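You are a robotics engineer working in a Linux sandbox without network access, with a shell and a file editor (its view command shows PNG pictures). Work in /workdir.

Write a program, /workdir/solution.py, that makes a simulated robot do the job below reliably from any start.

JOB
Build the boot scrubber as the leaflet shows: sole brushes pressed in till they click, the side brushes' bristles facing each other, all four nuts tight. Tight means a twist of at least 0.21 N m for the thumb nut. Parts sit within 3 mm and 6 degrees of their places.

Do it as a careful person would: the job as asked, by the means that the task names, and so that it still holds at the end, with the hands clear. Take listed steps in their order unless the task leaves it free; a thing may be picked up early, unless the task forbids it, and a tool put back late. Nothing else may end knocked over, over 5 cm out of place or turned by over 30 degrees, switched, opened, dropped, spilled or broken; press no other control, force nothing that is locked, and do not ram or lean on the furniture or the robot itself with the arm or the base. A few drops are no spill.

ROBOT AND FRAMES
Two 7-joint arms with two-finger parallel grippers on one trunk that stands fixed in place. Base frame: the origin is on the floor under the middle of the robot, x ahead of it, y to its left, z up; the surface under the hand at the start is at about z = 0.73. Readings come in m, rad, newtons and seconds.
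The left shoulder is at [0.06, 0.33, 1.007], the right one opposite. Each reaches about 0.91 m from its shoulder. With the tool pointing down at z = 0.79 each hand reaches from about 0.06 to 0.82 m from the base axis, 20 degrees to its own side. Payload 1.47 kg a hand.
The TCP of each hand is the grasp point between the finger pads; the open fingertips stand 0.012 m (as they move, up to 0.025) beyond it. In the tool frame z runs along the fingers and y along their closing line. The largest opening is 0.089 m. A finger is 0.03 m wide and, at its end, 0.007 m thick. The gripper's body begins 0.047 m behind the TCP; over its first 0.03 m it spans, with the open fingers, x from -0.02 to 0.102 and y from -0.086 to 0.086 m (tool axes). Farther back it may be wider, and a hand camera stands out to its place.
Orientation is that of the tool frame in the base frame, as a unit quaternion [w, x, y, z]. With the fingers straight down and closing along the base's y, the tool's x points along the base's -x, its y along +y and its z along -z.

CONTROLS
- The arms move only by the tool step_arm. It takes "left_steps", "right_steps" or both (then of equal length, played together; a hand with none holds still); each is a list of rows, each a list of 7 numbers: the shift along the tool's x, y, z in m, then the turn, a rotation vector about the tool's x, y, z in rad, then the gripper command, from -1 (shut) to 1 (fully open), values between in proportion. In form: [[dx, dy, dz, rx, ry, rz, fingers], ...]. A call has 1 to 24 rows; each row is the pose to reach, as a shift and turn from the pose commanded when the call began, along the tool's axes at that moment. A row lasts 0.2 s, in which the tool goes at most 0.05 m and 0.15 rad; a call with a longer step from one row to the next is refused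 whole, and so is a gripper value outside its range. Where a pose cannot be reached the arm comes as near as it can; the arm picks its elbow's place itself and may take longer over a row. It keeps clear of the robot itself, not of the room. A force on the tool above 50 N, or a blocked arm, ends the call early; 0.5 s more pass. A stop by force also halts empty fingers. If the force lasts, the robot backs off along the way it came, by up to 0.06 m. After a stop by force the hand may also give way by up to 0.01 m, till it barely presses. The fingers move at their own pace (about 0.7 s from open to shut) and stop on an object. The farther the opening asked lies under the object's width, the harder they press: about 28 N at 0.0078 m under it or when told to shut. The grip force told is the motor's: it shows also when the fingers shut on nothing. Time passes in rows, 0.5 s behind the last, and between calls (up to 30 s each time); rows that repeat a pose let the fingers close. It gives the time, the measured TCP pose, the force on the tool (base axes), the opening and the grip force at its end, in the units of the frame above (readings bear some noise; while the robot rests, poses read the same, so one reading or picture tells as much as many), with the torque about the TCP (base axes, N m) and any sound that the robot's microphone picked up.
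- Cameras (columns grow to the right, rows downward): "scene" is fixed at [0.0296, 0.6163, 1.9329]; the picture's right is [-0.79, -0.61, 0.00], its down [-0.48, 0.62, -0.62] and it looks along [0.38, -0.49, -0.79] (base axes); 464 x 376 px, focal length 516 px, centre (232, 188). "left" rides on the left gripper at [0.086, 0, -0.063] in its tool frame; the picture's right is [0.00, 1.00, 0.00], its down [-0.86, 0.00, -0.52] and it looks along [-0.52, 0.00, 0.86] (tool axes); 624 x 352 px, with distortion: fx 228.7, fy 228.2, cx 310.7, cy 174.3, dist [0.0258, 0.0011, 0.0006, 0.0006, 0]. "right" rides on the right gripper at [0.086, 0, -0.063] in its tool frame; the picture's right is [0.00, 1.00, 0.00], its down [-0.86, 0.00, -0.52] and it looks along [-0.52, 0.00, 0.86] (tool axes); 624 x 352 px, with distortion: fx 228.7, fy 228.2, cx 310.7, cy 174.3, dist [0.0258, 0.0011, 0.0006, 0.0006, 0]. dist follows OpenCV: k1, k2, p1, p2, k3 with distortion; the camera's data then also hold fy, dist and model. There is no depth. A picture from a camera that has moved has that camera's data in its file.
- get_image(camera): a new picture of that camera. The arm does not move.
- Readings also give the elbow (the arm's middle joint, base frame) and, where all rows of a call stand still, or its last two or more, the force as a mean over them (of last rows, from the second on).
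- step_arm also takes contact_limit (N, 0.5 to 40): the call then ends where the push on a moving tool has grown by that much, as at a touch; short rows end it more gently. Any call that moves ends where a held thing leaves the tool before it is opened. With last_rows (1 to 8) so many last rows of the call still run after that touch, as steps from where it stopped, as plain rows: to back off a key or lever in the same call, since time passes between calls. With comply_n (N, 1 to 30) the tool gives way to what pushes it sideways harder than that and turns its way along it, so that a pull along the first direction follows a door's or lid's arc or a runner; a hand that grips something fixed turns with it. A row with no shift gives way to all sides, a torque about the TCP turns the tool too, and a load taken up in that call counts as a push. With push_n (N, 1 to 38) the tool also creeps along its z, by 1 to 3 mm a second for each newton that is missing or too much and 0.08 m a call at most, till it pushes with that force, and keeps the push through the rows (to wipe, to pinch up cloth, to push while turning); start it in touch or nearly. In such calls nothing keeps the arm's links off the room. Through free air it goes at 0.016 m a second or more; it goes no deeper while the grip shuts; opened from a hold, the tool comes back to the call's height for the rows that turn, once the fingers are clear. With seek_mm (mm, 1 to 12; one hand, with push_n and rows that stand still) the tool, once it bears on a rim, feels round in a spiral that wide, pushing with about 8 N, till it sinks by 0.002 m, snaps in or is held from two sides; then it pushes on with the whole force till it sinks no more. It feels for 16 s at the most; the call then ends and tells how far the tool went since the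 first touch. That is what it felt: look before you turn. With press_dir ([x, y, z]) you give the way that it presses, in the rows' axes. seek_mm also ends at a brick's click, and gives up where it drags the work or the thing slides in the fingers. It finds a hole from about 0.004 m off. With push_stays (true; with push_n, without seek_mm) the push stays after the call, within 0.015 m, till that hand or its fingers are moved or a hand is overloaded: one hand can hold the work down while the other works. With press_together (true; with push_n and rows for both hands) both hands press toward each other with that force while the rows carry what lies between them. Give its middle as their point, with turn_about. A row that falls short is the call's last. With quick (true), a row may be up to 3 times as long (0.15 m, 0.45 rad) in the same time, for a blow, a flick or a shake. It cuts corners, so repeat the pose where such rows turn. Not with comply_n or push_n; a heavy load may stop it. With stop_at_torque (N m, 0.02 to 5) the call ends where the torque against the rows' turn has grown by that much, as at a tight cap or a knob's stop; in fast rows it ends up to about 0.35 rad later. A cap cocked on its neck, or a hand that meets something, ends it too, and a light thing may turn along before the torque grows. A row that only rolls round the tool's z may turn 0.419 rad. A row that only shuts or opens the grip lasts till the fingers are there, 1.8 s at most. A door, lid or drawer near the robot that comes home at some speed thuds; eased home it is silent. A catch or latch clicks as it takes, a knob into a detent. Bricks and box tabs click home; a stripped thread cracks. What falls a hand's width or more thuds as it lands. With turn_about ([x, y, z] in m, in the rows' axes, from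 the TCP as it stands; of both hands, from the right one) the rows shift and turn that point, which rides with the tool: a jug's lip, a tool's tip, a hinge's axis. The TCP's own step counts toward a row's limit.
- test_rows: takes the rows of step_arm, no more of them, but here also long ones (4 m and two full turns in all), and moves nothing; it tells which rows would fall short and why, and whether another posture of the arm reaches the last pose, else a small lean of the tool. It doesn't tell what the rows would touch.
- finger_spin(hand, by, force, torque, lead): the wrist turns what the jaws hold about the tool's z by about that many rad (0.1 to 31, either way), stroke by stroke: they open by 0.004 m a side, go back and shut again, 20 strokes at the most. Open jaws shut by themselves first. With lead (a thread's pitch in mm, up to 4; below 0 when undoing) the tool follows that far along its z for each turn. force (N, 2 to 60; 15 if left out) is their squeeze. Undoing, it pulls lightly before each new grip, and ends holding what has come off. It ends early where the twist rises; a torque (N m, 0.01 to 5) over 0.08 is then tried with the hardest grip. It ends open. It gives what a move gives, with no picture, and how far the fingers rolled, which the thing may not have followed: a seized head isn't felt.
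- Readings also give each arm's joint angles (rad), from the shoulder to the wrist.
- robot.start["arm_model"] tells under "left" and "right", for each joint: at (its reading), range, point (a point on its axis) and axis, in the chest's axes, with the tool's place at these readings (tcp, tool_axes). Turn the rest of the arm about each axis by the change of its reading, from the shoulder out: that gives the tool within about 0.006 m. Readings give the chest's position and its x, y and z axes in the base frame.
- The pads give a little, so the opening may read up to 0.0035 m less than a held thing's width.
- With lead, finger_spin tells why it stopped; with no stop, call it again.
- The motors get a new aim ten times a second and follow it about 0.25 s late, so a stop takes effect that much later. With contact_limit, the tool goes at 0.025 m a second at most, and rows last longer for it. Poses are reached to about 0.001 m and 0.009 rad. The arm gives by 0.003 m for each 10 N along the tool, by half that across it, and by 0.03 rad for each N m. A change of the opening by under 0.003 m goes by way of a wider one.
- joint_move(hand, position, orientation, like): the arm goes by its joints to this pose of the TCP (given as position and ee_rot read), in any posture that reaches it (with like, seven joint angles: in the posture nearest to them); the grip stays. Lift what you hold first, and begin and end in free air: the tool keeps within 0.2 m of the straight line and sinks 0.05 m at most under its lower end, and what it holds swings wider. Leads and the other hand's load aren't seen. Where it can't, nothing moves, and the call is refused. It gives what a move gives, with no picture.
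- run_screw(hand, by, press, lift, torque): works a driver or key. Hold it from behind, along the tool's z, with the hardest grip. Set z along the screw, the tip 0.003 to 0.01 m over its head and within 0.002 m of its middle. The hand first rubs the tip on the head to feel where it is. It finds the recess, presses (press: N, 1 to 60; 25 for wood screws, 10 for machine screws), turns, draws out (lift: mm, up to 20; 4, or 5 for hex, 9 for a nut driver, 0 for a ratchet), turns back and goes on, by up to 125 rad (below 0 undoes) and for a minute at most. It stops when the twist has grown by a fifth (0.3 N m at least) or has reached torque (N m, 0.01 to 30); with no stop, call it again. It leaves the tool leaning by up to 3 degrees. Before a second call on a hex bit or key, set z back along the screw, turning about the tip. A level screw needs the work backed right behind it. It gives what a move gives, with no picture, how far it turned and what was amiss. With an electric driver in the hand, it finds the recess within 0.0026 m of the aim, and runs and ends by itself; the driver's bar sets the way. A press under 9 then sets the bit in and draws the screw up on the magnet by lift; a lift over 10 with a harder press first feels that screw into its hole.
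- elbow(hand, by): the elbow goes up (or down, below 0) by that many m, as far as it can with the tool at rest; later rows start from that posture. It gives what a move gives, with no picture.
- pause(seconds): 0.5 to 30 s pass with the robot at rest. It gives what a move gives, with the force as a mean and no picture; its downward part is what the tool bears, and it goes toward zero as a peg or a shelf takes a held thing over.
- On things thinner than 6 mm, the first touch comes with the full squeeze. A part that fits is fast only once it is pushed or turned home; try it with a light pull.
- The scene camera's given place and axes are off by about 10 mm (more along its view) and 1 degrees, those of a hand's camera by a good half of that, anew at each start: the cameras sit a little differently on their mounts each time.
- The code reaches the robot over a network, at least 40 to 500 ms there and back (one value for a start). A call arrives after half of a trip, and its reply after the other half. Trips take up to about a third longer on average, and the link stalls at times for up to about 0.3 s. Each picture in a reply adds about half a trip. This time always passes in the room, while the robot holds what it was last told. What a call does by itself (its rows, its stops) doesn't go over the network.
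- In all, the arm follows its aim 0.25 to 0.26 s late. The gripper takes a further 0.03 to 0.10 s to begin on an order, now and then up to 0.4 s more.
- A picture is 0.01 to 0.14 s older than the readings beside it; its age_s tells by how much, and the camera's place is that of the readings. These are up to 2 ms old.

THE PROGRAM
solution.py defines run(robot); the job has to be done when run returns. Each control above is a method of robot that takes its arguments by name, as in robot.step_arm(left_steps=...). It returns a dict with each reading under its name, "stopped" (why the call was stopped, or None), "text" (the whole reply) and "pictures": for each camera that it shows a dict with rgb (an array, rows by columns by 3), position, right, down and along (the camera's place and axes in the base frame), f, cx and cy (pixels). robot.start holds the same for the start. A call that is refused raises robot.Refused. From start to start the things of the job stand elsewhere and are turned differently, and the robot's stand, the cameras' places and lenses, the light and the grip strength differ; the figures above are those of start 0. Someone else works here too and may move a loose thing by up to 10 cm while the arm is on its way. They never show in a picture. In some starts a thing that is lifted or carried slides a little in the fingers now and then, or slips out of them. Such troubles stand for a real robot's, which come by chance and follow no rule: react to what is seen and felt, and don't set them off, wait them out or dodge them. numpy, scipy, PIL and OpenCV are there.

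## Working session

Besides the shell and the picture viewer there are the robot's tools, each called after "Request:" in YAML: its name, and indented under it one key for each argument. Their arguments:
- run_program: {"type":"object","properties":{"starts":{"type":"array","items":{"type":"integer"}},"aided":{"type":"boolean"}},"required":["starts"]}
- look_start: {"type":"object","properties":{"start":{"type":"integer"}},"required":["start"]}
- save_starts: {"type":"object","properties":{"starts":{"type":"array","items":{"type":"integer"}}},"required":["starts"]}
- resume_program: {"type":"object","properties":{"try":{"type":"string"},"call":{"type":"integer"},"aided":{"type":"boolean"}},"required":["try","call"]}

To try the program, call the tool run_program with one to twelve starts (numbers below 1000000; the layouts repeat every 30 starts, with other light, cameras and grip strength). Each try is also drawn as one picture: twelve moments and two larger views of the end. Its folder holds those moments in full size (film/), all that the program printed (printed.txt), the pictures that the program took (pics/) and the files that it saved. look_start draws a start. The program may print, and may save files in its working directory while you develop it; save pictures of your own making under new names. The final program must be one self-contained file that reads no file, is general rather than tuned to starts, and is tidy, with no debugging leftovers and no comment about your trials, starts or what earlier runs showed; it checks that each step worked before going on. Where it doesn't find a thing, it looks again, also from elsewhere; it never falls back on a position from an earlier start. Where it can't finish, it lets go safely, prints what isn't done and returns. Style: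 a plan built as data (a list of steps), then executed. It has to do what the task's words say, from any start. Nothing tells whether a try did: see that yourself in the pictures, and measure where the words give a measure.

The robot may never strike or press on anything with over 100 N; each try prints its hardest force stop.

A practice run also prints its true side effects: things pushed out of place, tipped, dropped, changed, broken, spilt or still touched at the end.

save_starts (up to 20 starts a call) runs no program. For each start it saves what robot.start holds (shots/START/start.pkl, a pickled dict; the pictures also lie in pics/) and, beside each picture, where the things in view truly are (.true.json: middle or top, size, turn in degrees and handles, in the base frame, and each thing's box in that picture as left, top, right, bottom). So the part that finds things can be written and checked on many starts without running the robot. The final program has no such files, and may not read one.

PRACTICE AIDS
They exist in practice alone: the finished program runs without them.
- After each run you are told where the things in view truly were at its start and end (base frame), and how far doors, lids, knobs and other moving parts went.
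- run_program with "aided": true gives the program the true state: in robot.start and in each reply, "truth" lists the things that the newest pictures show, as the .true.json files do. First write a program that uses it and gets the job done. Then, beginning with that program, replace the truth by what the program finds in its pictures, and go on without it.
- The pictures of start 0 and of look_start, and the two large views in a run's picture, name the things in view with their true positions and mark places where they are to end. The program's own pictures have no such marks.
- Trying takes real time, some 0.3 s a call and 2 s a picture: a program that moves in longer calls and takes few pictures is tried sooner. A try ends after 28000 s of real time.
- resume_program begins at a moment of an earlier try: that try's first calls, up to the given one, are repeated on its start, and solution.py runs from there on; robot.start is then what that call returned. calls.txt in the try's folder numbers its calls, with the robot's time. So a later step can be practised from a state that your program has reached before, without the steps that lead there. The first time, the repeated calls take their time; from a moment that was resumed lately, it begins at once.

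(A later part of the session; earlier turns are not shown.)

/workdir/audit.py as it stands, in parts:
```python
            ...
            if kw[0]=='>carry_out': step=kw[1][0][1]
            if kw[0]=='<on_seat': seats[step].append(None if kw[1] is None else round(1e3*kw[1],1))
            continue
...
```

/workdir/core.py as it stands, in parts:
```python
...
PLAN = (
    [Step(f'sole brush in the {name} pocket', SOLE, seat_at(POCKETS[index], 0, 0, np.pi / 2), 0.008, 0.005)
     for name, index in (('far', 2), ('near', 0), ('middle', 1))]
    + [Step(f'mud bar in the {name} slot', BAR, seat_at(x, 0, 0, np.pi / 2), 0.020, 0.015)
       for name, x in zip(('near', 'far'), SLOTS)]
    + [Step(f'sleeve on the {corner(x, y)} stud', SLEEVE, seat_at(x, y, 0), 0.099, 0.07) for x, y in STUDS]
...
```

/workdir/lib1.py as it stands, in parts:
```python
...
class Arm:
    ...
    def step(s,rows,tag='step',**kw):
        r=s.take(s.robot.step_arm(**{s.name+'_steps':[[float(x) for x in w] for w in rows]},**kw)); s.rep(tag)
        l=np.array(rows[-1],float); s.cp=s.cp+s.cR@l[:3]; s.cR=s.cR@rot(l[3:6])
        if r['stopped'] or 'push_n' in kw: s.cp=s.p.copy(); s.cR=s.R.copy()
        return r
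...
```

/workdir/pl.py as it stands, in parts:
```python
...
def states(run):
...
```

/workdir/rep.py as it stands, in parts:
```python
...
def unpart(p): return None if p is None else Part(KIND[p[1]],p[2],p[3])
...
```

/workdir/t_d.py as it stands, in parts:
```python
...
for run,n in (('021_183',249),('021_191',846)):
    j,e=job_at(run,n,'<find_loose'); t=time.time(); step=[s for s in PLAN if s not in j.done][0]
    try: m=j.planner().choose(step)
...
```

Request:
run_program:
  starts: [1052,1053,1054,1055,1058,1060,1063,1064,1066,1067,1073,1077]

```text
start 1052: the program ran to its end; ended at 1687 s after 465 calls; force stops 0; side effects: none; picture: runs/023_start1052/film.png
truly, at the start (base frame, m): spacer sleeve middle [0.239, 0.251, 0.752], turned 11.0 degrees; spacer sleeve middle [0.344, 0.02, 0.764], turned 2.0 degrees; spacer sleeve middle [0.567, 0.041, 0.764], turned 79.0 degrees; spacer sleeve middle [0.327, 0.061, 0.764], turned -92.0 degrees; side brush middle [0.498, -0.435, 0.762], turned 0.0 degrees; mud bar middle [0.36, -0.455, 0.766], turned -90.0 degrees; side brush middle [0.667, -0.491, 0.757], turned -126.0 degrees; mud bar middle [0.43, -0.455, 0.766], turned -90.0 degrees; sole brush middle [0.38, 0.125, 0.762], turned -90.0 degrees; sole brush middle [0.449, 0.023, 0.762], turned -6.0 degrees; sole brush middle [0.578, 0.087, 0.762], turned 178.0 degrees; thumb nut middle [0.44, -0.317, 0.75], turned -77.0 degrees; thumb nut middle [0.265, -0.517, 0.75], turned -48.0 degrees; thumb nut middle [0.533, -0.564, 0.75], turned -77.0 degrees; thumb nut middle [0.384, -0.319, 0.75], turned -72.0 degrees; boot scrubber base middle [0.465, -0.155, 0.796], turned -90.0 degrees
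truly, at the end (base frame, m): side brush middle [0.465, -0.075, 0.817], turned -90.0 degrees; mud bar middle [0.346, -0.155, 0.776], turned -90.0 degrees; side brush middle [0.464, -0.235, 0.817], turned 90.0 degrees; mud bar middle [0.585, -0.154, 0.776], turned -90.0 degrees; sole brush middle [0.527, -0.155, 0.772], turned 90.0 degrees; sole brush middle [0.403, -0.155, 0.772], turned 90.0 degrees; sole brush middle [0.465, -0.155, 0.772], turned 90.0 degrees; thumb nut middle [0.4, -0.063, 0.845], turned 107.0 degrees; thumb nut middle [0.53, -0.063, 0.845], turned 78.0 degrees; thumb nut middle [0.4, -0.247, 0.845], turned -143.0 degrees; thumb nut middle [0.53, -0.247, 0.845], turned -48.0 degrees
The boot scrubber is built.
clock 1686.6 wall 1526

start 1053: the program ran to its end; ended at 1841 s after 462 calls; force stops 0; side effects: none; picture: runs/023_start1053/film.png
truly, at the start (base frame, m): spacer sleeve middle [0.617, 0.231, 0.764], turned 63.0 degrees; spacer sleeve middle [0.333, 0.212, 0.752], turned 153.0 degrees; spacer sleeve middle [0.566, 0.198, 0.764], turned -65.0 degrees; spacer sleeve middle [0.459, 0.238, 0.764], turned -167.0 degrees; side brush middle [0.598, -0.235, 0.762], turned 0.0 degrees; mud bar middle [0.46, -0.255, 0.766], turned -90.0 degrees; side brush middle [0.734, -0.297, 0.759], turned -39.0 degrees; mud bar middle [0.53, -0.255, 0.766], turned -90.0 degrees; sole brush middle [0.48, 0.325, 0.762], turned -90.0 degrees; sole brush middle [0.565, 0.325, 0.762], turned -90.0 degrees; sole brush middle [0.65, 0.325, 0.762], turned -90.0 degrees; thumb nut middle [0.339, 0.087, 0.74], turned -69.0 degrees; thumb nut middle [0.424, -0.284, 0.75], turned 75.0 degrees; thumb nut middle [0.395, -0.102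, 0.75], turned 137.0 degrees; thumb nut middle [0.375, -0.006, 0.75], turned 176.0 degrees; blue work board middle [0.53, 0.045, 0.743], turned -90.0 degrees
truly, at the end (base frame, m): spacer sleeve middle [0.63, 0.137, 0.774], turned 63.0 degrees; spacer sleeve middle [0.499, 0.138, 0.774], turned 142.0 degrees; spacer sleeve middle [0.63, -0.047, 0.774], turned 143.0 degrees; spacer sleeve middle [0.5, -0.047, 0.774], turned -53.0 degrees; side brush middle [0.564, 0.125, 0.817], turned -90.0 degrees; mud bar middle [0.445, 0.046, 0.776], turned -90.0 degrees; side brush middle [0.564, -0.035, 0.817], turned 90.0 degrees; mud bar middle [0.685, 0.045, 0.776], turned 90.0 degrees; sole brush middle [0.565, 0.045, 0.772], turned 90.0 degrees; sole brush middle [0.627, 0.045, 0.772], turned 90.0 degrees; sole brush middle [0.503, 0.045, 0.772], turned 90.0 degrees; thumb nut middle [0.5, -0.047, 0.845], turned -46.0 degrees; thumb nut middle [0.5, 0.137, 0.845], turned -144.0 degrees; thumb nut middle [0.63, 0.137, 0.845], turned -99.0 degrees; thumb nut middle [0.63, -0.047, 0.845], turned -102.0 degrees
Setback with the thumb nut tight on the far left stud: the fingers did not close on the thumb nut.
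The boot scrubber is built.
clock 1840.5 wall 1531

start 1054: the program ran to its end; ended at 2320 s after 630 calls; force stops 0; side effects: none; picture: runs/023_start1054/film.png
truly, at the start (base frame, m): spacer sleeve middle [0.381, 0.131, 0.764], turned -110.0 degrees; spacer sleeve middle [0.311, 0.102, 0.764], turned -178.0 degrees; spacer sleeve middle [0.234, 0.173, 0.752], turned 128.0 degrees; spacer sleeve middle [0.507, 0.161, 0.764], turned 81.0 degrees; side brush middle [0.498, -0.335, 0.762], turned 0.0 degrees; mud bar middle [0.36, -0.355, 0.766], turned -90.0 degrees; side brush middle [0.584, -0.335, 0.762], turned 0.0 degrees; mud bar middle [0.43, -0.355, 0.766], turned -90.0 degrees; sole brush middle [0.38, 0.225, 0.762], turned -90.0 degrees; sole brush middle [0.465, 0.225, 0.762], turned -90.0 degrees; sole brush middle [0.55, 0.225, 0.762], turned -90.0 degrees; thumb nut middle [0.321, -0.231, 0.75], turned -73.0 degrees; thumb nut middle [0.273, -0.105, 0.75], turned 4.0 degrees; thumb nut middle [0.254, -0.517, 0.738], turned 85.0 degrees; boot scrubber base middle [0.465, -0.055, 0.796], turned -90.0 degrees; blue work board middle [0.43, -0.055, 0.743], turned -90.0 degrees
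truly, at the end (base frame, m): spacer sleeve middle [0.399, 0.037, 0.774], turned -128.0 degrees; spacer sleeve middle [0.53, 0.037, 0.774], turned 126.0 degrees; spacer sleeve middle [0.53, -0.147, 0.774], turned -51.0 degrees; spacer sleeve middle [0.4, -0.147, 0.774], turned -131.0 degrees; side brush middle [0.465, 0.025, 0.817], turned -90.0 degrees; mud bar middle [0.345, -0.055, 0.776], turned 90.0 degrees; side brush middle [0.466, -0.135, 0.817], turned 90.0 degrees; mud bar middle [0.585, -0.054, 0.776], turned -90.0 degrees; sole brush middle [0.465, -0.055, 0.772], turned 90.0 degrees; sole brush middle [0.527, -0.055, 0.772], turned 90.0 degrees; sole brush middle [0.403, -0.055, 0.772], turned 90.0 degrees; thumb nut middle [0.53, 0.037, 0.845], turned 42.0 degrees; thumb nut middle [0.4, 0.037, 0.845], turned -98.0 degrees; thumb nut middle [0.53, -0.147, 0.845], turned -139.0 degrees; thumb nut middle [0.4, -0.147, 0.845], turned 74.0 degrees
Setback with the sole brush in the near pocket: the sole brush is not where it was seen.
Setback with the mud bar in the near slot: the part slipped from the right hand.
Setback with the thumb nut tight on the far right stud: the part slipped from the right hand.
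The boot scrubber is built.
clock 2320.0 wall 1840

start 1055: the program ran to its end; ended at 1728 s after 470 calls; force stops 0; side effects: none; picture: runs/023_start1055/film.png
truly, at the start (base frame, m): spacer sleeve middle [0.571, 0.096, 0.764], turned 93.0 degrees; spacer sleeve middle [0.231, 0.019, 0.752], turned 162.0 degrees; spacer sleeve middle [0.275, -0.005, 0.764], turned 180.0 degrees; spacer sleeve middle [0.275, 0.032, 0.764], turned -1.0 degrees; side brush middle [0.5, -0.396, 0.762], turned -170.0 degrees; mud bar middle [0.36, -0.405, 0.766], turned -90.0 degrees; side brush middle [0.677, -0.376, 0.757], turned -97.0 degrees; mud bar middle [0.43, -0.405, 0.766], turned -90.0 degrees; sole brush middle [0.38, 0.175, 0.762], turned -90.0 degrees; sole brush middle [0.465, 0.175, 0.762], turned -90.0 degrees; sole brush middle [0.395, 0.064, 0.762], turned 176.0 degrees; thumb nut middle [0.237, -0.178, 0.74], turned 74.0 degrees; thumb nut middle [0.357, -0.259, 0.75], turned -114.0 degrees; thumb nut middle [0.304, -0.375, 0.75], turned -176.0 degrees; thumb nut middle [0.292, -0.237, 0.75], turned -128.0 degrees; boot scrubber base middle [0.465, -0.105, 0.796], turned -90.0 degrees
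truly, at the end (base frame, m): spacer sleeve middle [0.4, -0.197, 0.774], turned -89.0 degrees; spacer sleeve middle [0.53, -0.013, 0.774], turned 38.0 degrees; spacer sleeve middle [0.4, -0.012, 0.774], turned -150.0 degrees; spacer sleeve middle [0.53, -0.197, 0.774], turned 142.0 degrees; side brush middle [0.464, -0.025, 0.817], turned -90.0 degrees; mud bar middle [0.344, -0.104, 0.776], turned -90.0 degrees; side brush middle [0.464, -0.185, 0.817], turned 90.0 degrees; mud bar middle [0.585, -0.105, 0.776], turned -90.0 degrees; sole brush middle [0.403, -0.105, 0.772], turned 90.0 degrees; sole brush middle [0.527, -0.105, 0.772], turned 90.0 degrees; sole brush middle [0.465, -0.105, 0.772], turned -90.0 degrees; thumb nut middle [0.4, -0.197, 0.845], turned -121.0 degrees; thumb nut middle [0.53, -0.013, 0.845], turned 35.0 degrees; thumb nut middle [0.4, -0.013, 0.845], turned 25.0 degrees; thumb nut middle [0.53, -0.197, 0.845], turned -166.0 degrees
The boot scrubber is built.
clock 1727.6 wall 1487

start 1058: the program ran to its end; ended at 2506 s after 918 calls; force stops 0; side effects: none; picture: runs/023_start1058/film.png
truly, at the start (base frame, m): spacer sleeve middle [0.352, -0.176, 0.764], turned -44.0 degrees; spacer sleeve middle [0.406, 0.059, 0.764], turned -55.0 degrees; spacer sleeve middle [0.379, 0.017, 0.764], turned 81.0 degrees; spacer sleeve middle [0.333, 0.165, 0.752], turned -63.0 degrees; side brush middle [0.598, -0.435, 0.762], turned 0.0 degrees; mud bar middle [0.46, -0.455, 0.766], turned -90.0 degrees; side brush middle [0.736, -0.468, 0.759], turned -51.0 degrees; mud bar middle [0.53, -0.455, 0.766], turned -90.0 degrees; sole brush middle [0.48, 0.125, 0.762], turned -90.0 degrees; sole brush middle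 [0.565, 0.125, 0.762], turned -90.0 degrees; sole brush middle [0.564, 0.023, 0.762], turned 169.0 degrees; thumb nut middle [0.387, -0.102, 0.75], turned 86.0 degrees; thumb nut middle [0.334, -0.525, 0.744], turned -98.0 degrees; thumb nut middle [0.471, -0.347, 0.75], turned 80.0 degrees; thumb nut middle [0.416, -0.559, 0.75], turned -128.0 degrees; blue work board middle [0.53, -0.155, 0.743], turned -90.0 degrees
truly, at the end (base frame, m): spacer sleeve middle [0.564, -0.008, 0.764], turned -67.0 degrees; spacer sleeve middle [0.63, -0.063, 0.819], turned -106.0 degrees; spacer sleeve middle [0.379, 0.017, 0.764], turned 81.0 degrees; spacer sleeve middle [0.623, -0.046, 0.775], turned 139.0 degrees; side brush middle [0.598, -0.435, 0.762], turned 0.0 degrees; mud bar middle [0.446, -0.154, 0.776], turned -90.0 degrees; side brush middle [0.737, -0.468, 0.759], turned -50.0 degrees; mud bar middle [0.686, -0.155, 0.776], turned -90.0 degrees; sole brush middle [0.503, -0.155, 0.772], turned 90.0 degrees; sole brush middle [0.627, -0.155, 0.772], turned 90.0 degrees; sole brush middle [0.565, -0.155, 0.772], turned -90.0 degrees; thumb nut middle [0.387, -0.102, 0.75], turned 86.0 degrees; thumb nut middle [0.334, -0.525, 0.744], turned -98.0 degrees; thumb nut middle [0.471, -0.347, 0.75], turned 80.0 degrees; thumb nut middle [0.416, -0.559, 0.75], turned -128.0 degrees
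Setback with the sleeve on the far left stud: the part slipped from the right hand.
Setback with the sleeve on the far left stud: the part slipped from the right hand.
Setback with the sleeve on the far left stud: the sleeve is not seen in its place.
Setback with the sleeve on the far left stud: the sleeve does not go in.
Setback with the sleeve on the far left stud: the sleeve does not go in.
Setback with the sleeve on the far left stud: the sleeve does not go in.
Setback with the sleeve on the far left stud: the sleeve does not go in.
Setback with the sleeve on the far left stud: the sleeve does not go in.
Stopped: the sleeve on the far left stud failed again and again.
Not done: sleeve on the far left stud; sleeve on the near left stud; sleeve on the far right stud; sleeve on the near right stud; left side brush on its studs; right side brush on its studs; thumb nut tight on the far left stud; thumb nut tight on the near left stud; thumb nut tight on the far right stud; thumb nut tight on the near right stud.
clock 2505.5 wall 2349

start 1060: the program ran to its end; ended at 1836 s after 505 calls; force stops 0; side effects: none; picture: runs/023_start1060/film.png
truly, at the start (base frame, m): spacer sleeve middle [0.283, 0.282, 0.764], turned -171.0 degrees; spacer sleeve middle [0.233, 0.492, 0.752], turned -29.0 degrees; spacer sleeve middle [0.468, 0.216, 0.764], turned 171.0 degrees; spacer sleeve middle [0.336, 0.247, 0.764], turned 170.0 degrees; side brush middle [0.498, -0.235, 0.762], turned 0.0 degrees; mud bar middle [0.36, -0.255, 0.766], turned -90.0 degrees; side brush middle [0.638, -0.27, 0.759], turned 94.0 degrees; mud bar middle [0.43, -0.255, 0.766], turned -90.0 degrees; sole brush middle [0.38, 0.325, 0.762], turned -90.0 degrees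; sole brush middle [0.266, 0.152, 0.762], turned 61.0 degrees; sole brush middle [0.55, 0.325, 0.762], turned -90.0 degrees; thumb nut middle [0.392, -0.11, 0.75], turned 89.0 degrees; thumb nut middle [0.344, -0.357, 0.75], turned 82.0 degrees; thumb nut middle [0.271, -0.365, 0.75], turned -53.0 degrees; boot scrubber base middle [0.465, 0.045, 0.796], turned -90.0 degrees; blue work board middle [0.43, 0.045, 0.743], turned -90.0 degrees
truly, at the end (base frame, m): spacer sleeve middle [0.53, -0.047, 0.774], turned 8.0 degrees; spacer sleeve middle [0.401, -0.047, 0.774], turned 127.0 degrees; spacer sleeve middle [0.399, 0.138, 0.774], turned -160.0 degrees; spacer sleeve middle [0.53, 0.137, 0.774], turned 111.0 degrees; side brush middle [0.464, -0.035, 0.817], turned 90.0 degrees; mud bar middle [0.585, 0.046, 0.776], turned -90.0 degrees; side brush middle [0.466, 0.126, 0.817], turned -90.0 degrees; mud bar middle [0.345, 0.045, 0.776], turned 90.0 degrees; sole brush middle [0.403, 0.045, 0.772], turned 90.0 degrees; sole brush middle [0.465, 0.045, 0.772], turned -90.0 degrees; sole brush middle [0.527, 0.045, 0.772], turned 90.0 degrees; thumb nut middle [0.4, 0.137, 0.845], turned -73.0 degrees; thumb nut middle [0.53, -0.047, 0.845], turned 106.0 degrees; thumb nut middle [0.53, 0.137, 0.845], turned -169.0 degrees; thumb nut middle [0.4, -0.047, 0.845], turned 1.0 degrees
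Setback with the mud bar in the near slot: the part slipped from the right hand.
The boot scrubber is built.
clock 1835.4 wall 1596

start 1063: the program ran to its end; ended at 1591 s after 419 calls; force stops 0; side effects: none; picture: runs/023_start1063/film.png
truly, at the start (base frame, m): spacer sleeve middle [0.234, 0.265, 0.752], turned -91.0 degrees; spacer sleeve middle [0.381, 0.143, 0.764], turned -28.0 degrees; spacer sleeve middle [0.43, 0.184, 0.764], turned -9.0 degrees; spacer sleeve middle [0.238, 0.213, 0.752], turned -1.0 degrees; side brush middle [0.506, -0.293, 0.762], turned 3.0 degrees; mud bar middle [0.36, -0.305, 0.766], turned -90.0 degrees; side brush middle [0.584, -0.285, 0.762], turned 0.0 degrees; mud bar middle [0.43, -0.305, 0.766], turned -90.0 degrees; sole brush middle [0.38, 0.275, 0.762], turned -90.0 degrees; sole brush middle [0.465, 0.275, 0.762], turned -90.0 degrees; sole brush middle [0.544, 0.192, 0.762], turned -84.0 degrees; thumb nut middle [0.269, -0.213, 0.75], turned 58.0 degrees; thumb nut middle [0.366, -0.161, 0.75], turned 149.0 degrees; thumb nut middle [0.254, -0.053, 0.75], turned -87.0 degrees; thumb nut middle [0.395, -0.272, 0.75], turned 114.0 degrees; boot scrubber base middle [0.465, -0.005, 0.796], turned -90.0 degrees
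truly, at the end (base frame, m): spacer sleeve middle [0.399, -0.096, 0.774], turned 59.0 degrees; spacer sleeve middle [0.399, 0.087, 0.774], turned -30.0 degrees; spacer sleeve middle [0.53, 0.087, 0.774], turned -39.0 degrees; spacer sleeve middle [0.53, -0.096, 0.774], turned -151.0 degrees; side brush middle [0.464, 0.075, 0.817], turned -90.0 degrees; mud bar middle [0.584, -0.004, 0.776], turned -90.0 degrees; side brush middle [0.465, -0.085, 0.817], turned 90.0 degrees; mud bar middle [0.345, -0.005, 0.776], turned -90.0 degrees; sole brush middle [0.465, -0.005, 0.772], turned 90.0 degrees; sole brush middle [0.403, -0.005, 0.772], turned 90.0 degrees; sole brush middle [0.527, -0.005, 0.772], turned 90.0 degrees; thumb nut middle [0.53, 0.087, 0.845], turned -159.0 degrees; thumb nut middle [0.4, 0.087, 0.845], turned -5.0 degrees; thumb nut middle [0.4, -0.097, 0.845], turned -64.0 degrees; thumb nut middle [0.53, -0.097, 0.845], turned 15.0 degrees
The boot scrubber is built.
clock 1590.9 wall 1456

start 1064: the program ran to its end; ended at 1685 s after 426 calls; force stops 0; side effects: none; picture: runs/023_start1064/film.png
truly, at the start (base frame, m): spacer sleeve middle [0.486, 0.162, 0.764], turned 64.0 degrees; spacer sleeve middle [0.268, 0.053, 0.764], turned 138.0 degrees; spacer sleeve middle [0.264, 0.193, 0.764], turned -136.0 degrees; spacer sleeve middle [0.232, 0.337, 0.752], turned 129.0 degrees; side brush middle [0.496, -0.317, 0.762], turned -171.0 degrees; mud bar middle [0.36, -0.355, 0.766], turned -90.0 degrees; side brush middle [0.625, -0.39, 0.76], turned 24.0 degrees; mud bar middle [0.43, -0.355, 0.766], turned -90.0 degrees; sole brush middle [0.395, 0.179, 0.762], turned -178.0 degrees; sole brush middle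 [0.488, 0.113, 0.762], turned 0.0 degrees; sole brush middle [0.55, 0.225, 0.762], turned -90.0 degrees; thumb nut middle [0.263, -0.033, 0.75], turned 123.0 degrees; thumb nut middle [0.401, -0.246, 0.75], turned 147.0 degrees; thumb nut middle [0.283, -0.175, 0.75], turned 91.0 degrees; thumb nut middle [0.461, -0.464, 0.75], turned 38.0 degrees; boot scrubber base middle [0.465, -0.055, 0.796], turned -90.0 degrees
truly, at the end (base frame, m): spacer sleeve middle [0.4, 0.038, 0.774], turned 97.0 degrees; spacer sleeve middle [0.53, 0.038, 0.774], turned 173.0 degrees; spacer sleeve middle [0.4, -0.147, 0.774], turned -78.0 degrees; side brush middle [0.466, 0.025, 0.817], turned -90.0 degrees; mud bar middle [0.345, -0.054, 0.776], turned -90.0 degrees; side brush middle [0.464, -0.135, 0.817], turned 90.0 degrees; mud bar middle [0.585, -0.055, 0.776], turned -90.0 degrees; sole brush middle [0.403, -0.055, 0.772], turned -90.0 degrees; sole brush middle [0.465, -0.055, 0.772], turned -90.0 degrees; sole brush middle [0.527, -0.055, 0.772], turned 90.0 degrees; thumb nut middle [0.53, -0.147, 0.845], turned -178.0 degrees; thumb nut middle [0.4, 0.037, 0.845], turned -52.0 degrees; thumb nut middle [0.53, 0.037, 0.845], turned -93.0 degrees; thumb nut middle [0.4, -0.147, 0.845], turned -38.0 degrees
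The boot scrubber is built.
clock 1685.1 wall 1507

start 1066: the program ran to its end; ended at 1897 s after 552 calls; force stops 0; side effects: none; picture: runs/023_start1066/film.png
truly, at the start (base frame, m): spacer sleeve middle [0.623, 0.219, 0.764], turned 10.0 degrees; spacer sleeve middle [0.335, 0.423, 0.752], turned -92.0 degrees; spacer sleeve middle [0.382, 0.296, 0.764], turned -172.0 degrees; spacer sleeve middle [0.387, 0.234, 0.764], turned -64.0 degrees; side brush middle [0.598, -0.235, 0.762], turned 0.0 degrees; mud bar middle [0.46, -0.255, 0.766], turned -90.0 degrees; side brush middle [0.753, -0.304, 0.758], turned 73.0 degrees; mud bar middle [0.53, -0.255, 0.766], turned -90.0 degrees; sole brush middle [0.496, 0.241, 0.762], turned 111.0 degrees; sole brush middle [0.565, 0.325, 0.762], turned -90.0 degrees; sole brush middle [0.65, 0.325, 0.762], turned -90.0 degrees; thumb nut middle [0.698, -0.145, 0.75], turned 0.0 degrees; thumb nut middle [0.402, -0.425, 0.738], turned 97.0 degrees; thumb nut middle [0.338, -0.102, 0.74], turned -16.0 degrees; thumb nut middle [0.35, -0.419, 0.738], turned 41.0 degrees; boot scrubber base middle [0.565, 0.045, 0.796], turned -90.0 degrees
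truly, at the end (base frame, m): spacer sleeve middle [0.63, -0.047, 0.774], turned -112.0 degrees; spacer sleeve middle [0.5, -0.047, 0.774], turned 38.0 degrees; spacer sleeve middle [0.5, 0.138, 0.774], turned -173.0 degrees; spacer sleeve middle [0.63, 0.137, 0.774], turned -127.0 degrees; side brush middle [0.564, 0.125, 0.817], turned -90.0 degrees; mud bar middle [0.445, 0.046, 0.776], turned -90.0 degrees; side brush middle [0.566, -0.035, 0.817], turned 90.0 degrees; mud bar middle [0.685, 0.046, 0.776], turned 90.0 degrees; sole brush middle [0.565, 0.045, 0.772], turned -90.0 degrees; sole brush middle [0.627, 0.045, 0.772], turned 90.0 degrees; sole brush middle [0.503, 0.045, 0.772], turned 90.0 degrees; thumb nut middle [0.63, 0.137, 0.845], turned 89.0 degrees; thumb nut middle [0.5, 0.137, 0.845], turned -87.0 degrees; thumb nut middle [0.5, -0.047, 0.845], turned 19.0 degrees; thumb nut middle [0.63, -0.047, 0.845], turned 34.0 degrees
Setback with the thumb nut tight on the near right stud: the fingers did not close on the thumb nut.
The boot scrubber is built.
clock 1896.9 wall 1682

start 1067: the program ran to its end; ended at 2032 s after 595 calls; force stops 0; side effects: none; picture: runs/023_start1067/film.png
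truly, at the start (base frame, m): spacer sleeve middle [0.287, 0.16, 0.752], turned -43.0 degrees; spacer sleeve middle [0.352, 0.114, 0.764], turned -10.0 degrees; spacer sleeve middle [0.386, 0.233, 0.764], turned -80.0 degrees; spacer sleeve middle [0.468, 0.168, 0.764], turned 43.0 degrees; side brush middle [0.539, -0.328, 0.762], turned -8.0 degrees; mud bar middle [0.41, -0.305, 0.766], turned -90.0 degrees; side brush middle [0.699, -0.3, 0.758], turned 66.0 degrees; mud bar middle [0.48, -0.305, 0.766], turned -90.0 degrees; sole brush middle [0.43, 0.275, 0.762], turned -90.0 degrees; sole brush middle [0.581, 0.233, 0.762], turned -2.0 degrees; sole brush middle [0.568, 0.168, 0.762], turned 7.0 degrees; thumb nut middle [0.406, -0.413, 0.75], turned 171.0 degrees; thumb nut middle [0.289, -0.252, 0.741], turned 168.0 degrees; thumb nut middle [0.291, -0.181, 0.744], turned -86.0 degrees; thumb nut middle [0.409, -0.473, 0.738], turned 99.0 degrees; boot scrubber base middle [0.515, -0.005, 0.796], turned -90.0 degrees
truly, at the end (base frame, m): spacer sleeve middle [0.45, -0.097, 0.774], turned 82.0 degrees; spacer sleeve middle [0.58, -0.097, 0.774], turned -99.0 degrees; spacer sleeve middle [0.58, 0.087, 0.774], turned -143.0 degrees; spacer sleeve middle [0.449, 0.087, 0.774], turned 53.0 degrees; side brush middle [0.515, 0.075, 0.817], turned -90.0 degrees; mud bar middle [0.395, -0.005, 0.776], turned -90.0 degrees; side brush middle [0.514, -0.085, 0.817], turned 90.0 degrees; mud bar middle [0.635, -0.004, 0.776], turned -90.0 degrees; sole brush middle [0.577, -0.005, 0.772], turned 90.0 degrees; sole brush middle [0.515, -0.005, 0.772], turned -90.0 degrees; sole brush middle [0.453, -0.005, 0.772], turned -90.0 degrees; thumb nut middle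 [0.45, 0.087, 0.845], turned -42.0 degrees; thumb nut middle [0.58, -0.097, 0.845], turned 132.0 degrees; thumb nut middle [0.45, -0.097, 0.845], turned -103.0 degrees; thumb nut middle [0.58, 0.087, 0.845], turned -133.0 degrees
Setback with the sleeve on the far right stud: the part slipped from the right hand.
Setback with the thumb nut tight on the far right stud: the left arm has no free way.
The boot scrubber is built.
clock 2032.2 wall 1779

start 1073: the program ran to its end; ended at 1830 s after 526 calls; force stops 0; side effects: none; picture: runs/023_start1073/film.png
truly, at the start (base frame, m): spacer sleeve middle [0.457, 0.179, 0.764], turned -89.0 degrees; spacer sleeve middle [0.353, 0.215, 0.764], turned 119.0 degrees; spacer sleeve middle [0.48, 0.142, 0.764], turned -69.0 degrees; side brush middle [0.535, -0.284, 0.762], turned -177.0 degrees; mud bar middle [0.41, -0.305, 0.766], turned -90.0 degrees; side brush middle [0.673, -0.32, 0.76], turned -41.0 degrees; mud bar middle [0.48, -0.305, 0.766], turned -90.0 degrees; sole brush middle [0.43, 0.275, 0.762], turned -90.0 degrees; sole brush middle [0.515, 0.275, 0.762], turned -90.0 degrees; sole brush middle [0.686, 0.244, 0.758], turned -4.0 degrees; thumb nut middle [0.289, -0.387, 0.74], turned -24.0 degrees; thumb nut middle [0.377, -0.202, 0.75], turned -116.0 degrees; thumb nut middle [0.328, -0.275, 0.75], turned -115.0 degrees; boot scrubber base middle [0.515, -0.005, 0.796], turned -90.0 degrees; blue work board middle [0.48, -0.005, 0.743], turned -90.0 degrees; boot scrubber leaflet middle [0.78, -0.005, 0.863], turned -90.0 degrees
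truly, at the end (base frame, m): spacer sleeve middle [0.58, -0.096, 0.774], turned 98.0 degrees; spacer sleeve middle [0.45, -0.097, 0.774], turned 37.0 degrees; spacer sleeve middle [0.58, 0.088, 0.774], turned 58.0 degrees; spacer sleeve middle [0.449, 0.088, 0.774], turned -38.0 degrees; side brush middle [0.515, 0.076, 0.817], turned -90.0 degrees; mud bar middle [0.395, -0.005, 0.776], turned -90.0 degrees; side brush middle [0.515, -0.085, 0.817], turned 90.0 degrees; mud bar middle [0.635, -0.004, 0.776], turned -90.0 degrees; sole brush middle [0.453, -0.005, 0.772], turned 90.0 degrees; sole brush middle [0.577, -0.005, 0.772], turned 90.0 degrees; sole brush middle [0.515, -0.005, 0.772], turned 90.0 degrees; thumb nut middle [0.58, -0.097, 0.845], turned 6.0 degrees; thumb nut middle [0.45, -0.097, 0.845], turned -152.0 degrees
The boot scrubber is built.
clock 1829.6 wall 1566

start 1077: the program ran to its end; ended at 1898 s after 552 calls; force stops 0; side effects: none; picture: runs/023_start1077/film.png
truly, at the start (base frame, m): spacer sleeve middle [0.301, 0.034, 0.764], turned 116.0 degrees; spacer sleeve middle [0.285, 0.142, 0.764], turned 32.0 degrees; spacer sleeve middle [0.486, 0.226, 0.764], turned 40.0 degrees; spacer sleeve middle [0.354, 0.219, 0.764], turned 80.0 degrees; side brush middle [0.498, -0.235, 0.762], turned 0.0 degrees; mud bar middle [0.36, -0.255, 0.766], turned -90.0 degrees; side brush middle [0.675, -0.262, 0.756], turned -45.0 degrees; mud bar middle [0.43, -0.255, 0.766], turned -90.0 degrees; sole brush middle [0.38, 0.325, 0.762], turned -90.0 degrees; sole brush middle [0.465, 0.325, 0.762], turned -90.0 degrees; sole brush middle [0.55, 0.325, 0.762], turned -90.0 degrees; thumb nut middle [0.386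, -0.125, 0.75], turned -2.0 degrees; thumb nut middle [0.234, -0.145, 0.744], turned 92.0 degrees; thumb nut middle [0.267, -0.281, 0.75], turned 43.0 degrees; thumb nut middle [0.358, -0.411, 0.738], turned 55.0 degrees; boot scrubber base middle [0.465, 0.045, 0.796], turned -90.0 degrees
truly, at the end (base frame, m): spacer sleeve middle [0.399, -0.047, 0.774], turned 172.0 degrees; spacer sleeve middle [0.53, -0.047, 0.774], turned 144.0 degrees; spacer sleeve middle [0.399, 0.137, 0.774], turned 69.0 degrees; spacer sleeve middle [0.53, 0.137, 0.774], turned 21.0 degrees; side brush middle [0.465, 0.125, 0.817], turned -90.0 degrees; mud bar middle [0.345, 0.045, 0.776], turned -90.0 degrees; side brush middle [0.465, -0.035, 0.817], turned 90.0 degrees; mud bar middle [0.585, 0.045, 0.776], turned -90.0 degrees; sole brush middle [0.403, 0.045, 0.772], turned 90.0 degrees; sole brush middle [0.465, 0.045, 0.772], turned 90.0 degrees; sole brush middle [0.527, 0.045, 0.772], turned 90.0 degrees; thumb nut middle [0.53, 0.137, 0.845], turned 119.0 degrees; thumb nut middle [0.4, -0.047, 0.845], turned -59.0 degrees; thumb nut middle [0.4, 0.137, 0.845], turned -104.0 degrees; thumb nut middle [0.53, -0.047, 0.845], turned 46.0 degrees
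The boot scrubber is built.
clock 1898.1 wall 1732
```

```bash
cd /workdir; export OMP_NUM_THREADS=1 OPENBLAS_NUM_THREADS=1; cat f0.txt f1.txt | cut -c1-220 | grep -E "FAIL|LOOP|HIGH|Error|HAND"; wc -l f0.txt f1.txt; cat > t.py <<'EOF'
from pl import *
s,out=states(sys.argv[1]); a,b=map(int,sys.argv[3:5])
for n,name,arg,st in out:
    if a<=n<=b and name in('>take','<find_loose','>set_aside','>insert','<on_seat','<insert','<take') or (a<=n<=b and name.startswith('!')):
        print(n,name,str(arg)[:40].replace('\n','') if name!='>insert' else '',[((unpart(p).middle*1000).round().astype(int).tolist(),round(np.degrees(unpart(p).tilt)),round(p[3],2)) for p in st['loose'] if p[1]==sys.argv[2]] if name=='<find_loose' else '')
EOF
python t.py 023_1058 sleeve 150 620 | cut -c1-230
```

```text
10/1 soL.6 soL.6 soR.2 muR.2 muR.2 slL.5 slL.5 slL1.2 slL1.2 siR.2 siR.2 thR.3 thR.2 thL1.1 thL2.7>HIGH thL.0  sw51 el13 46s
10/3 soL.6 soL.6 soR.2 muR.2 muR.2 slL.5 slL.5 slL1.2 slL1.2 siR.2 siR.2 thR.3 thR.2 thL.6 thL2.6>HIGH thL.0  sw51 el13 51s
10/4 soL.6 soL.6 soR.2 muR.2 muR.2 slL.5 slL.5 slL1.2 slL1.2 siR.2 siR.2 thR.4 thR.2 thL1.7 thL2.6>HIGH thL.0  sw51 el12 73s
   60 f0.txt
   60 f1.txt
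  120 total
154 <insert None 
164 <on_seat -0.0024209520222614467 
164 >take [('move', 'right', ('part', 'sleeve', ar 
170 <take None 
170 >insert  
172 !bring the part slipped from the right hand 
172 !insert the part slipped from the right hand 
205 <on_seat None 
205 <find_loose None [([333, 165, 752], 0, np.float64(0.94)), ([454, 40, 764], 0, np.float64(0.94)), ([379, 17, 764], 0, np.float64(0.92)), ([352, -176, 764], 0, np.float64(0.88))]
205 >take [('move', 'right', ('part', 'sleeve', ar 
211 <take None 
211 >insert  
215 !bring the part slipped from the right hand 
215 !insert the part slipped from the right hand 
247 <on_seat None 
247 <find_loose None [([352, -176, 764], 0, np.float64(0.95)), ([379, 17, 764], 0, np.float64(0.91)), ([454, 40, 764], 0, np.float64(0.9)), ([621, -49, 774], 0, np.float64(0.88))]
247 >take [('move', 'right', ('part', 'sleeve', ar 
253 <take None 
253 >insert  
265 <insert None 
267 <on_seat None 
298 <on_seat None 
298 <find_loose None [([352, -176, 764], 0, np.float64(0.97)), ([379, 17, 764], 0, np.float64(0.92)), ([621, -48, 774], 0, np.float64(0.77))]
328 <on_seat None 
328 <find_loose None [([379, 17, 765], 0, np.float64(0.91)), ([352, -176, 764], 0, np.float64(0.9)), ([621, -48, 774], 0, np.float64(0.8))]
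328 >take [('move', 'right', ('part', 'sleeve', ar 
334 <take None 
334 >insert  
374 !insert the sleeve does not go in 
374 >set_aside ['right', ('part', 'sleeve', array([[ 1. 
411 <on_seat None 
411 <find_loose None [([565, -9, 764], 0, np.float64(0.92)), ([379, 17, 764], 0, np.float64(0.9)), ([621, -48, 774], 0, np.float64(0.83))]
441 <on_seat None 
441 <find_loose None [([379, 17, 764], 0, np.float64(0.92)), ([565, -9, 764], 0, np.float64(0.91)), ([621, -48, 774], 0, np.float64(0.8))]
441 >take [('move', 'right', ('part', 'sleeve', ar 
447 <take None 
447 >insert  
496 !insert the sleeve does not go in 
496 >set_aside ['right', ('part', 'sleeve', array([[ 1. 
538 <on_seat None 
538 <find_loose None [([379, 17, 764], 0, np.float64(0.9)), ([566, -2, 764], 0, np.float64(0.9)), ([622, -48, 774], 0, np.float64(0.82))]
568 <on_seat None 
568 <find_loose None [([566, -1, 764], 0, np.float64(0.91)), ([379, 17, 764], 0, np.float64(0.9)), ([622, -47, 774], 0, np.float64(0.82)), ([696, -154, 751], 90, np.float64(0.61))]
568 >take [('move', 'left', ('part', 'sleeve', arr 
575 <take None 
575 >insert  
615 !insert the sleeve does not go in 
615 >set_aside ['left', ('part', 'sleeve', array([[ 1.  
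```

View /workdir/runs/023_start1058/film.png

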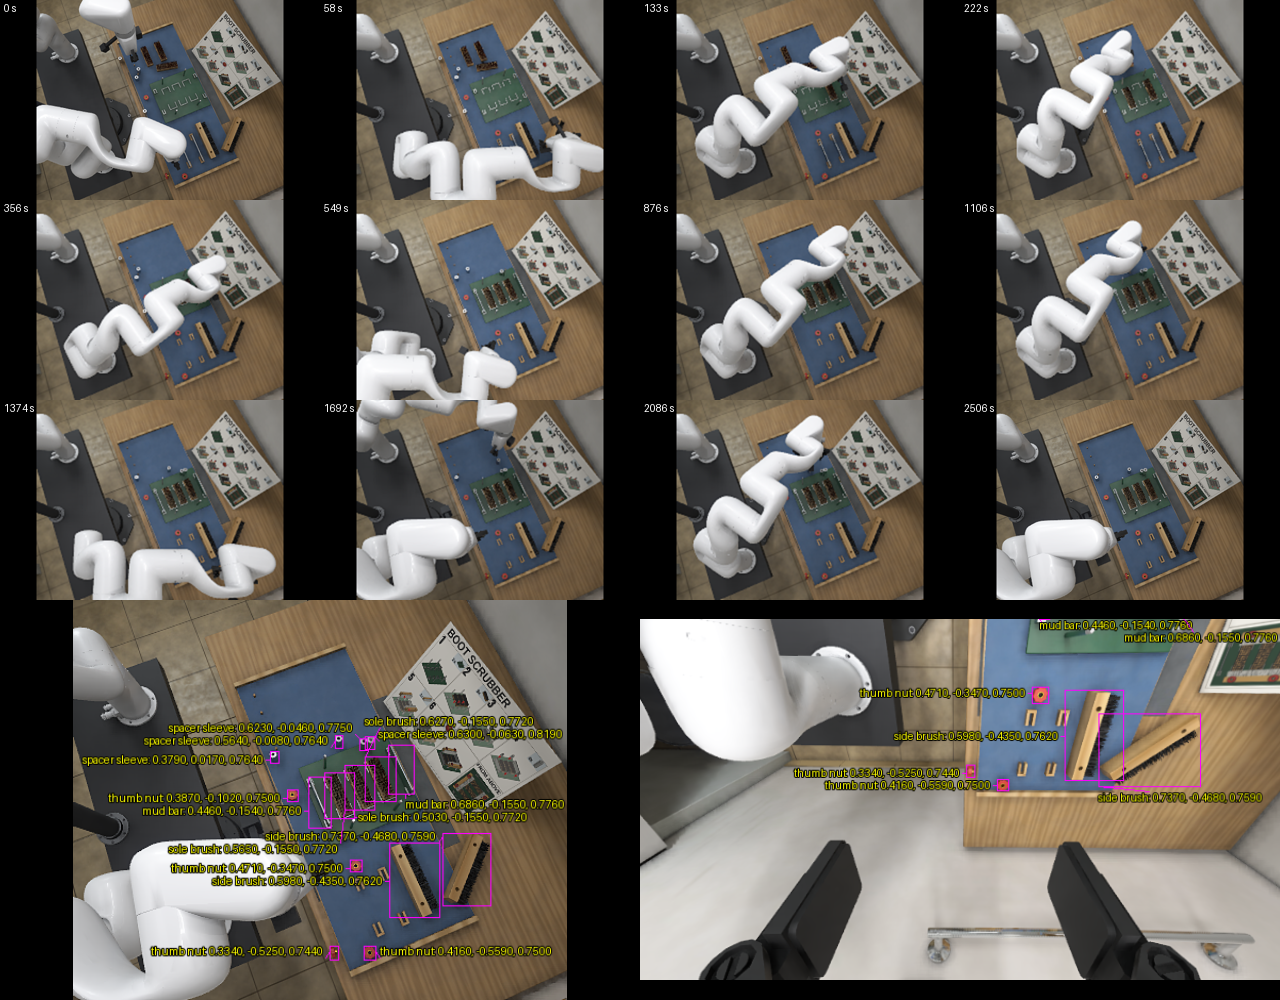

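```bash
cd /workdir; export OMP_NUM_THREADS=1 OPENBLAS_NUM_THREADS=1; cp t.py seq.py; cat src/dev_rec.py | cut -c1-200 | sed -n 25,64p; cat rep.py | cut -c1-200 | head -50
```

```text
            s.n += 1
            if s.clock > CAP: raise RuntimeError('cap')
            try: rep = getattr(s.r, name)(**kw)
            except s.Refused as e:
                s.log.append((name, kw, {'refused': str(e), 'pictures': {}}, time.time() - s.t0)); raise
            s.add(name, kw, rep); return rep
        return f
def plain(x):
    if isinstance(x, Part): return ('part', x.kind.name, x.pose, x.score)
    if isinstance(x, Step): return ('step', PLAN.index(x))
    if isinstance(x, Arm): return x.name
    if isinstance(x, Move): return ('move', x.arm.name, plain(x.part), x.hold, x.grasp.tool, x.opening, x.goal, x.is_final, x.cost, plain(x.onward))
    if isinstance(x, View): return 'view'
    if isinstance(x, Kind): return x.name
    if isinstance(x, (list, tuple)): return [plain(y) for y in x]
    return x if x is None or isinstance(x, (np.ndarray, np.generic, int, float, str)) else type(x).__name__
def state(j):
    return dict(station=j.station, leaflet=j.leaflet.frames, done=[PLAN.index(x) for x in j.done], loose=plain(j.loose), astray=plain(j.astray), clock=j.robot.clock, n=j.robot.n,
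                arms=[dict(mount=a.mount, bias=a.bias, gain=a.gain, held=plain(a.held), pose=a.pose, aim=a.aim, gap=a.gap, click=a.has_clicked()) for a in j.arms])
def traced(cls, name):
    f = getattr(cls, name)
    def g(self, *a, **k):
        self.robot.note('>' + name, plain(a), state(self))
        try: r = f(self, *a, **k)
        except Setback as e:
            self.robot.note('!' + name, str(e), state(self)); raise
        self.robot.note('<' + name, plain(r), state(self)); return r
    setattr(cls, name, g)
for _n in 'find_station find_loose follow_station survey circle tour'.split(): traced(Bench, _n)
for _n in 'take draw_out hand_over bring regard set_aside click_in slide_in press_home insert on_seat tighten take_stock carry_out'.split(): traced(Job, _n)
_rows = Arm.rows
def rows(self, targets, **o):
    self.robot.aim = targets[-1]; return _rows(self, targets, **o)
Arm.rows = rows
_run = run
def run(robot):
    rec = Rec(robot)
    try: _run(rec)
    except Exception: print(traceback.format_exc()[-300:] if rec.clock <= CAP else 'CAP')
    finally: rec.save(); print('clock', rec.clock, 'wall', round(time.time() - rec.t0))
"""replay helpers for executor logs"""
from off import *
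KIND={k.name:k for k in KINDS}
def unpart(p): return None if p is None else Part(KIND[p[1]],p[2],p[3])
def events(folder):
    """yields (n, name, args, state, views so far)"""
    log=pickle.load(open(f'{folder}/rec.pkl','rb'))
    class R: start=log[0][2]
    arms=[Arm(R,n) for n in ('left','right')]; views=[]; n=0; out=[]
    for name,kw,rep,t in log:
        if name=='note':
            st=kw[2]
            for a,s in zip(arms,st['arms']): a.mount,a.bias,a.gain=s['mount'],np.r_[s['bias'],0,0,0][:6],s['gain']
            out.append((n,kw[0],kw[1],st,len(views))); continue
        if name!='start': n+=1
        if 'left_position' in rep:
            for a in arms: a.read(rep)
        for a in arms:
            if a.name in rep['pictures']:
                p=dict(rep['pictures'][a.name]); p['rgb']=cv2.imdecode(p['rgb'],1)
                v=View(a,p,arms[0].solids()+arms[1].solids()); v.raw=v.raw.astype('u1'); v.truth=rep.get('truth'); v.n=n; v.gap=a.gap; v.read=a.pose; views.append(v)
    return out,views,arms
View.rgb=property(lambda v:v.raw*v.arm.gain)
_col=View.colours
def colours(self,pixels):
    return np.minimum(cv2.remap(self.raw.astype('f4') if self.raw.dtype==np.uint8 else self.raw,pixels.astype(np.float32),None,cv2.INTER_LINEAR,borderMode=cv2.BORDER_REPLICATE)*self.arm.gain,255*self.
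View.colours=colours
def true_of(v,kind,near):
    c=[t for t in v.truth or [] if t['name']==NAME[kind.name]]
    return min(c,key=lambda t:length(near-t['centre'])) if c else None
def regards(folder):
    ev,views,arms=events(folder); first=None
    for n,name,args,st,k in ev:
        if name=='<take': first=[unpart(a['held']) for a in st['arms'] if a['held']][0]
        if name=='<regard': yield views[k-1],first,[unpart(a['held']) for a in st['arms'] if a['held']][0],st
```

```bash
cd /workdir; export OMP_NUM_THREADS=1 OPENBLAS_NUM_THREADS=1; cat > t.py <<'EOF'
from pl import *
import glob,collections
H=collections.defaultdict(list)
for f in sorted(glob.glob('runs/02[013]*/rec.pkl')+glob.glob('runs/01[89]*/rec.pkl')):
    r=f[5:-8].replace('start',''); s,out=states(r)
    for n,name,arg,st in out:
        if name=='>slide_in': step=PLAN[arg[1][1]]; goal=arg[2]
        if name=='<slide_in' and arg:
            a=[a for a in st['arms'] if a['held']][0]; h=(a['pose']@a['held'][2])[2,3]-goal[2,3]
            H[step.kind.name].append((round(1e3*h,1),r,n))
for k,v in H.items(): v.sort(); print(k,len(v),v[:2],v[-7:])
EOF
python t.py | sed 's/np.float64//g'; python seq.py 023_1053 'thumb nut' 280 470 | grep -v -e on_seat | cut -c1-200 | sed 's/np.float64//g' | grep -B3 -A6 '!' ; python seq.py 023_1066 'thumb nut' 280 570 | grep -v -e on_seat | cut -c1-200| sed 's/np.float64//g' | grep -B3 -A6 '!';  python seq.py 023_1067 'thumb nut' 280 600 | grep -v -e on_seat | cut -c1-200| sed 's/np.float64//g' | grep -B3 -A6 'free way'
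```

```text
mud bar 93 [((-1.1), '019_139', 194), ((-1.0), '023_1060', 167)] [((8.9), '019_71', 127), ((9.3), '019_107', 173), ((9.4), '019_114', 417), ((10.1), '021_188', 361), ((11.0), '019_158', 174), ((13.4), '019_114', 131), ((14.5), '019_150', 199)]
sleeve 173 [((-0.9), '023_1060', 224), ((-0.7), '019_150', 431)] [((33.5), '021_190', 471), ((34.1), '019_125', 208), ((47.7), '021_180', 263), ((48.6), '021_184', 312), ((49.5), '023_1058', 264), ((50.8), '019_107', 254), ((57.1), '020_1038', 248)]
side brush 84 [((-0.8), '019_123', 449), ((-0.7), '021_203', 600)] [((1.9), '020_1041', 317), ((2.4), '020_1048', 317), ((3.1), '019_125', 441), ((4.0), '021_204', 461), ((4.5), '021_188', 983), ((17.0), '019_139', 355), ((17.7), '019_104', 527)]
thumb nut 160 [((-8.2), '021_184', 973), ((-4.3), '023_1060', 491)] [((-0.3), '020_1026', 748), ((-0.3), '020_1048', 421), ((-0.1), '021_186', 820), ((-0.0), '021_207', 695), ((0.1), '023_1073', 430), ((1.0), '021_188', 1143), ((2.4), '023_1052', 312)]
288 >insert  
300 <insert None 
302 >take [('move', 'left', ('part', 'thumb nut',  
311 !take the fingers did not close on the thumb n 
335 <find_loose None [([424, -283, 750], 0, (0.89)), ([474, -119, 750], 0, (0.88)), ([375, -5, 750], 0, (0.86)), ([339, 87, 741], 23, (0.81))]
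335 >take [('move', 'left', ('part', 'thumb nut',  
342 <take None 
342 >insert  
355 <insert None 
367 >take [('move', 'right', ('part', 'thumb nut', 
450 >set_aside ['left', ('part', 'thumb nut', array([[  
488 <find_loose None [([435, -104, 750], 0, 0.86)]
488 >take [('move', 'left', ('part', 'thumb nut',  
497 !take the fingers did not close on the thumb n 
520 <find_loose None [([406, -169, 750], 0, (0.89))]
520 >take [('move', 'left', ('part', 'thumb nut',  
527 <take None 
527 >insert  
538 <insert None 
370 >insert  
384 <insert None 
396 >take [('move', 'left', ('part', 'thumb nut',  
407 !take the left arm has no free way 
430 <find_loose None [([289, -252, 740], 23, 0.84), ([291, -181, 742], 59, 0.8)]
430 >take [('move', 'right', ('part', 'thumb nut', 
436 <take None 
436 >set_aside ['right', ('part', 'thumb nut', array([[ 
478 <find_loose None [([291, -181, 742], 58, 0.74), ([338, 114, 750], 0, 0.86)]
478 >take [('move', 'right', ('part', 'thumb nut', 
```

```bash
cd /workdir; export OMP_NUM_THREADS=1 OPENBLAS_NUM_THREADS=1; python dump.py 023_start1067 394 410 | cut -c1-260
```

```text
394 finge r 1290.7 [449.8  87.1 865.8] F [ 0.4 -0.2 -0.2] g42.1 {'by': 16} fingers rolled: 5.986 | strokes: 4 | stopped: the twist at the wrist rose to the torque asked for
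395 pic right
    >on_seat  
    <on_seat 0.0003811326499263412 
396 step_ r 1292.4 [450.3  87.2 904.2] F [-0.2  0.4  0.3] g42.1  
    <tighten  
    <carry_out  
    >carry_out  
    >take  
397 joint r 1298.3 [ 300.3 -359.7 1220.3] F [-0.1  0.3 -0.9] g42.1  
398 joint_move REFUSED it found no way there; nothing moved
399 joint l 1299.4 [ 300.4  359.9 1219.9] F [ 0.2 -0.4 -0.4] g26.9  
400 joint_move REFUSED it found no way there; nothing moved
401 joint_move REFUSED it found no way there; nothing moved
402 joint l 1300.8 [ 300.4  359.9 1220. ] F [ 0.1 -0.4 -0.1] g26.9  
403 joint_move REFUSED it found no way there; nothing moved
404 joint l 1303.0 [ 348.9  273.6 1220. ] F [-0.2 -0.1  0.2] g26.9  
405 joint_move REFUSED it found no way there; nothing moved
406 joint l 1309.0 [270.3 -87.8 935.5] F [ 0.1 -0.5 -0.3] g26.9  
407 joint_move REFUSED it found no way there; nothing moved
    !take the left arm has no free way 
    >take_stock  
    >survey  
    >tour  
408 step_ l 1310.5 [270.3 -87.8 935.5] F [ 0.1  0.  -0.6] g88.3  
409 joint l 1312.5 [ 515.    33.9 1000.1] F [ 0.1 -0.1  0.2] g88.3  
410 pic left
```

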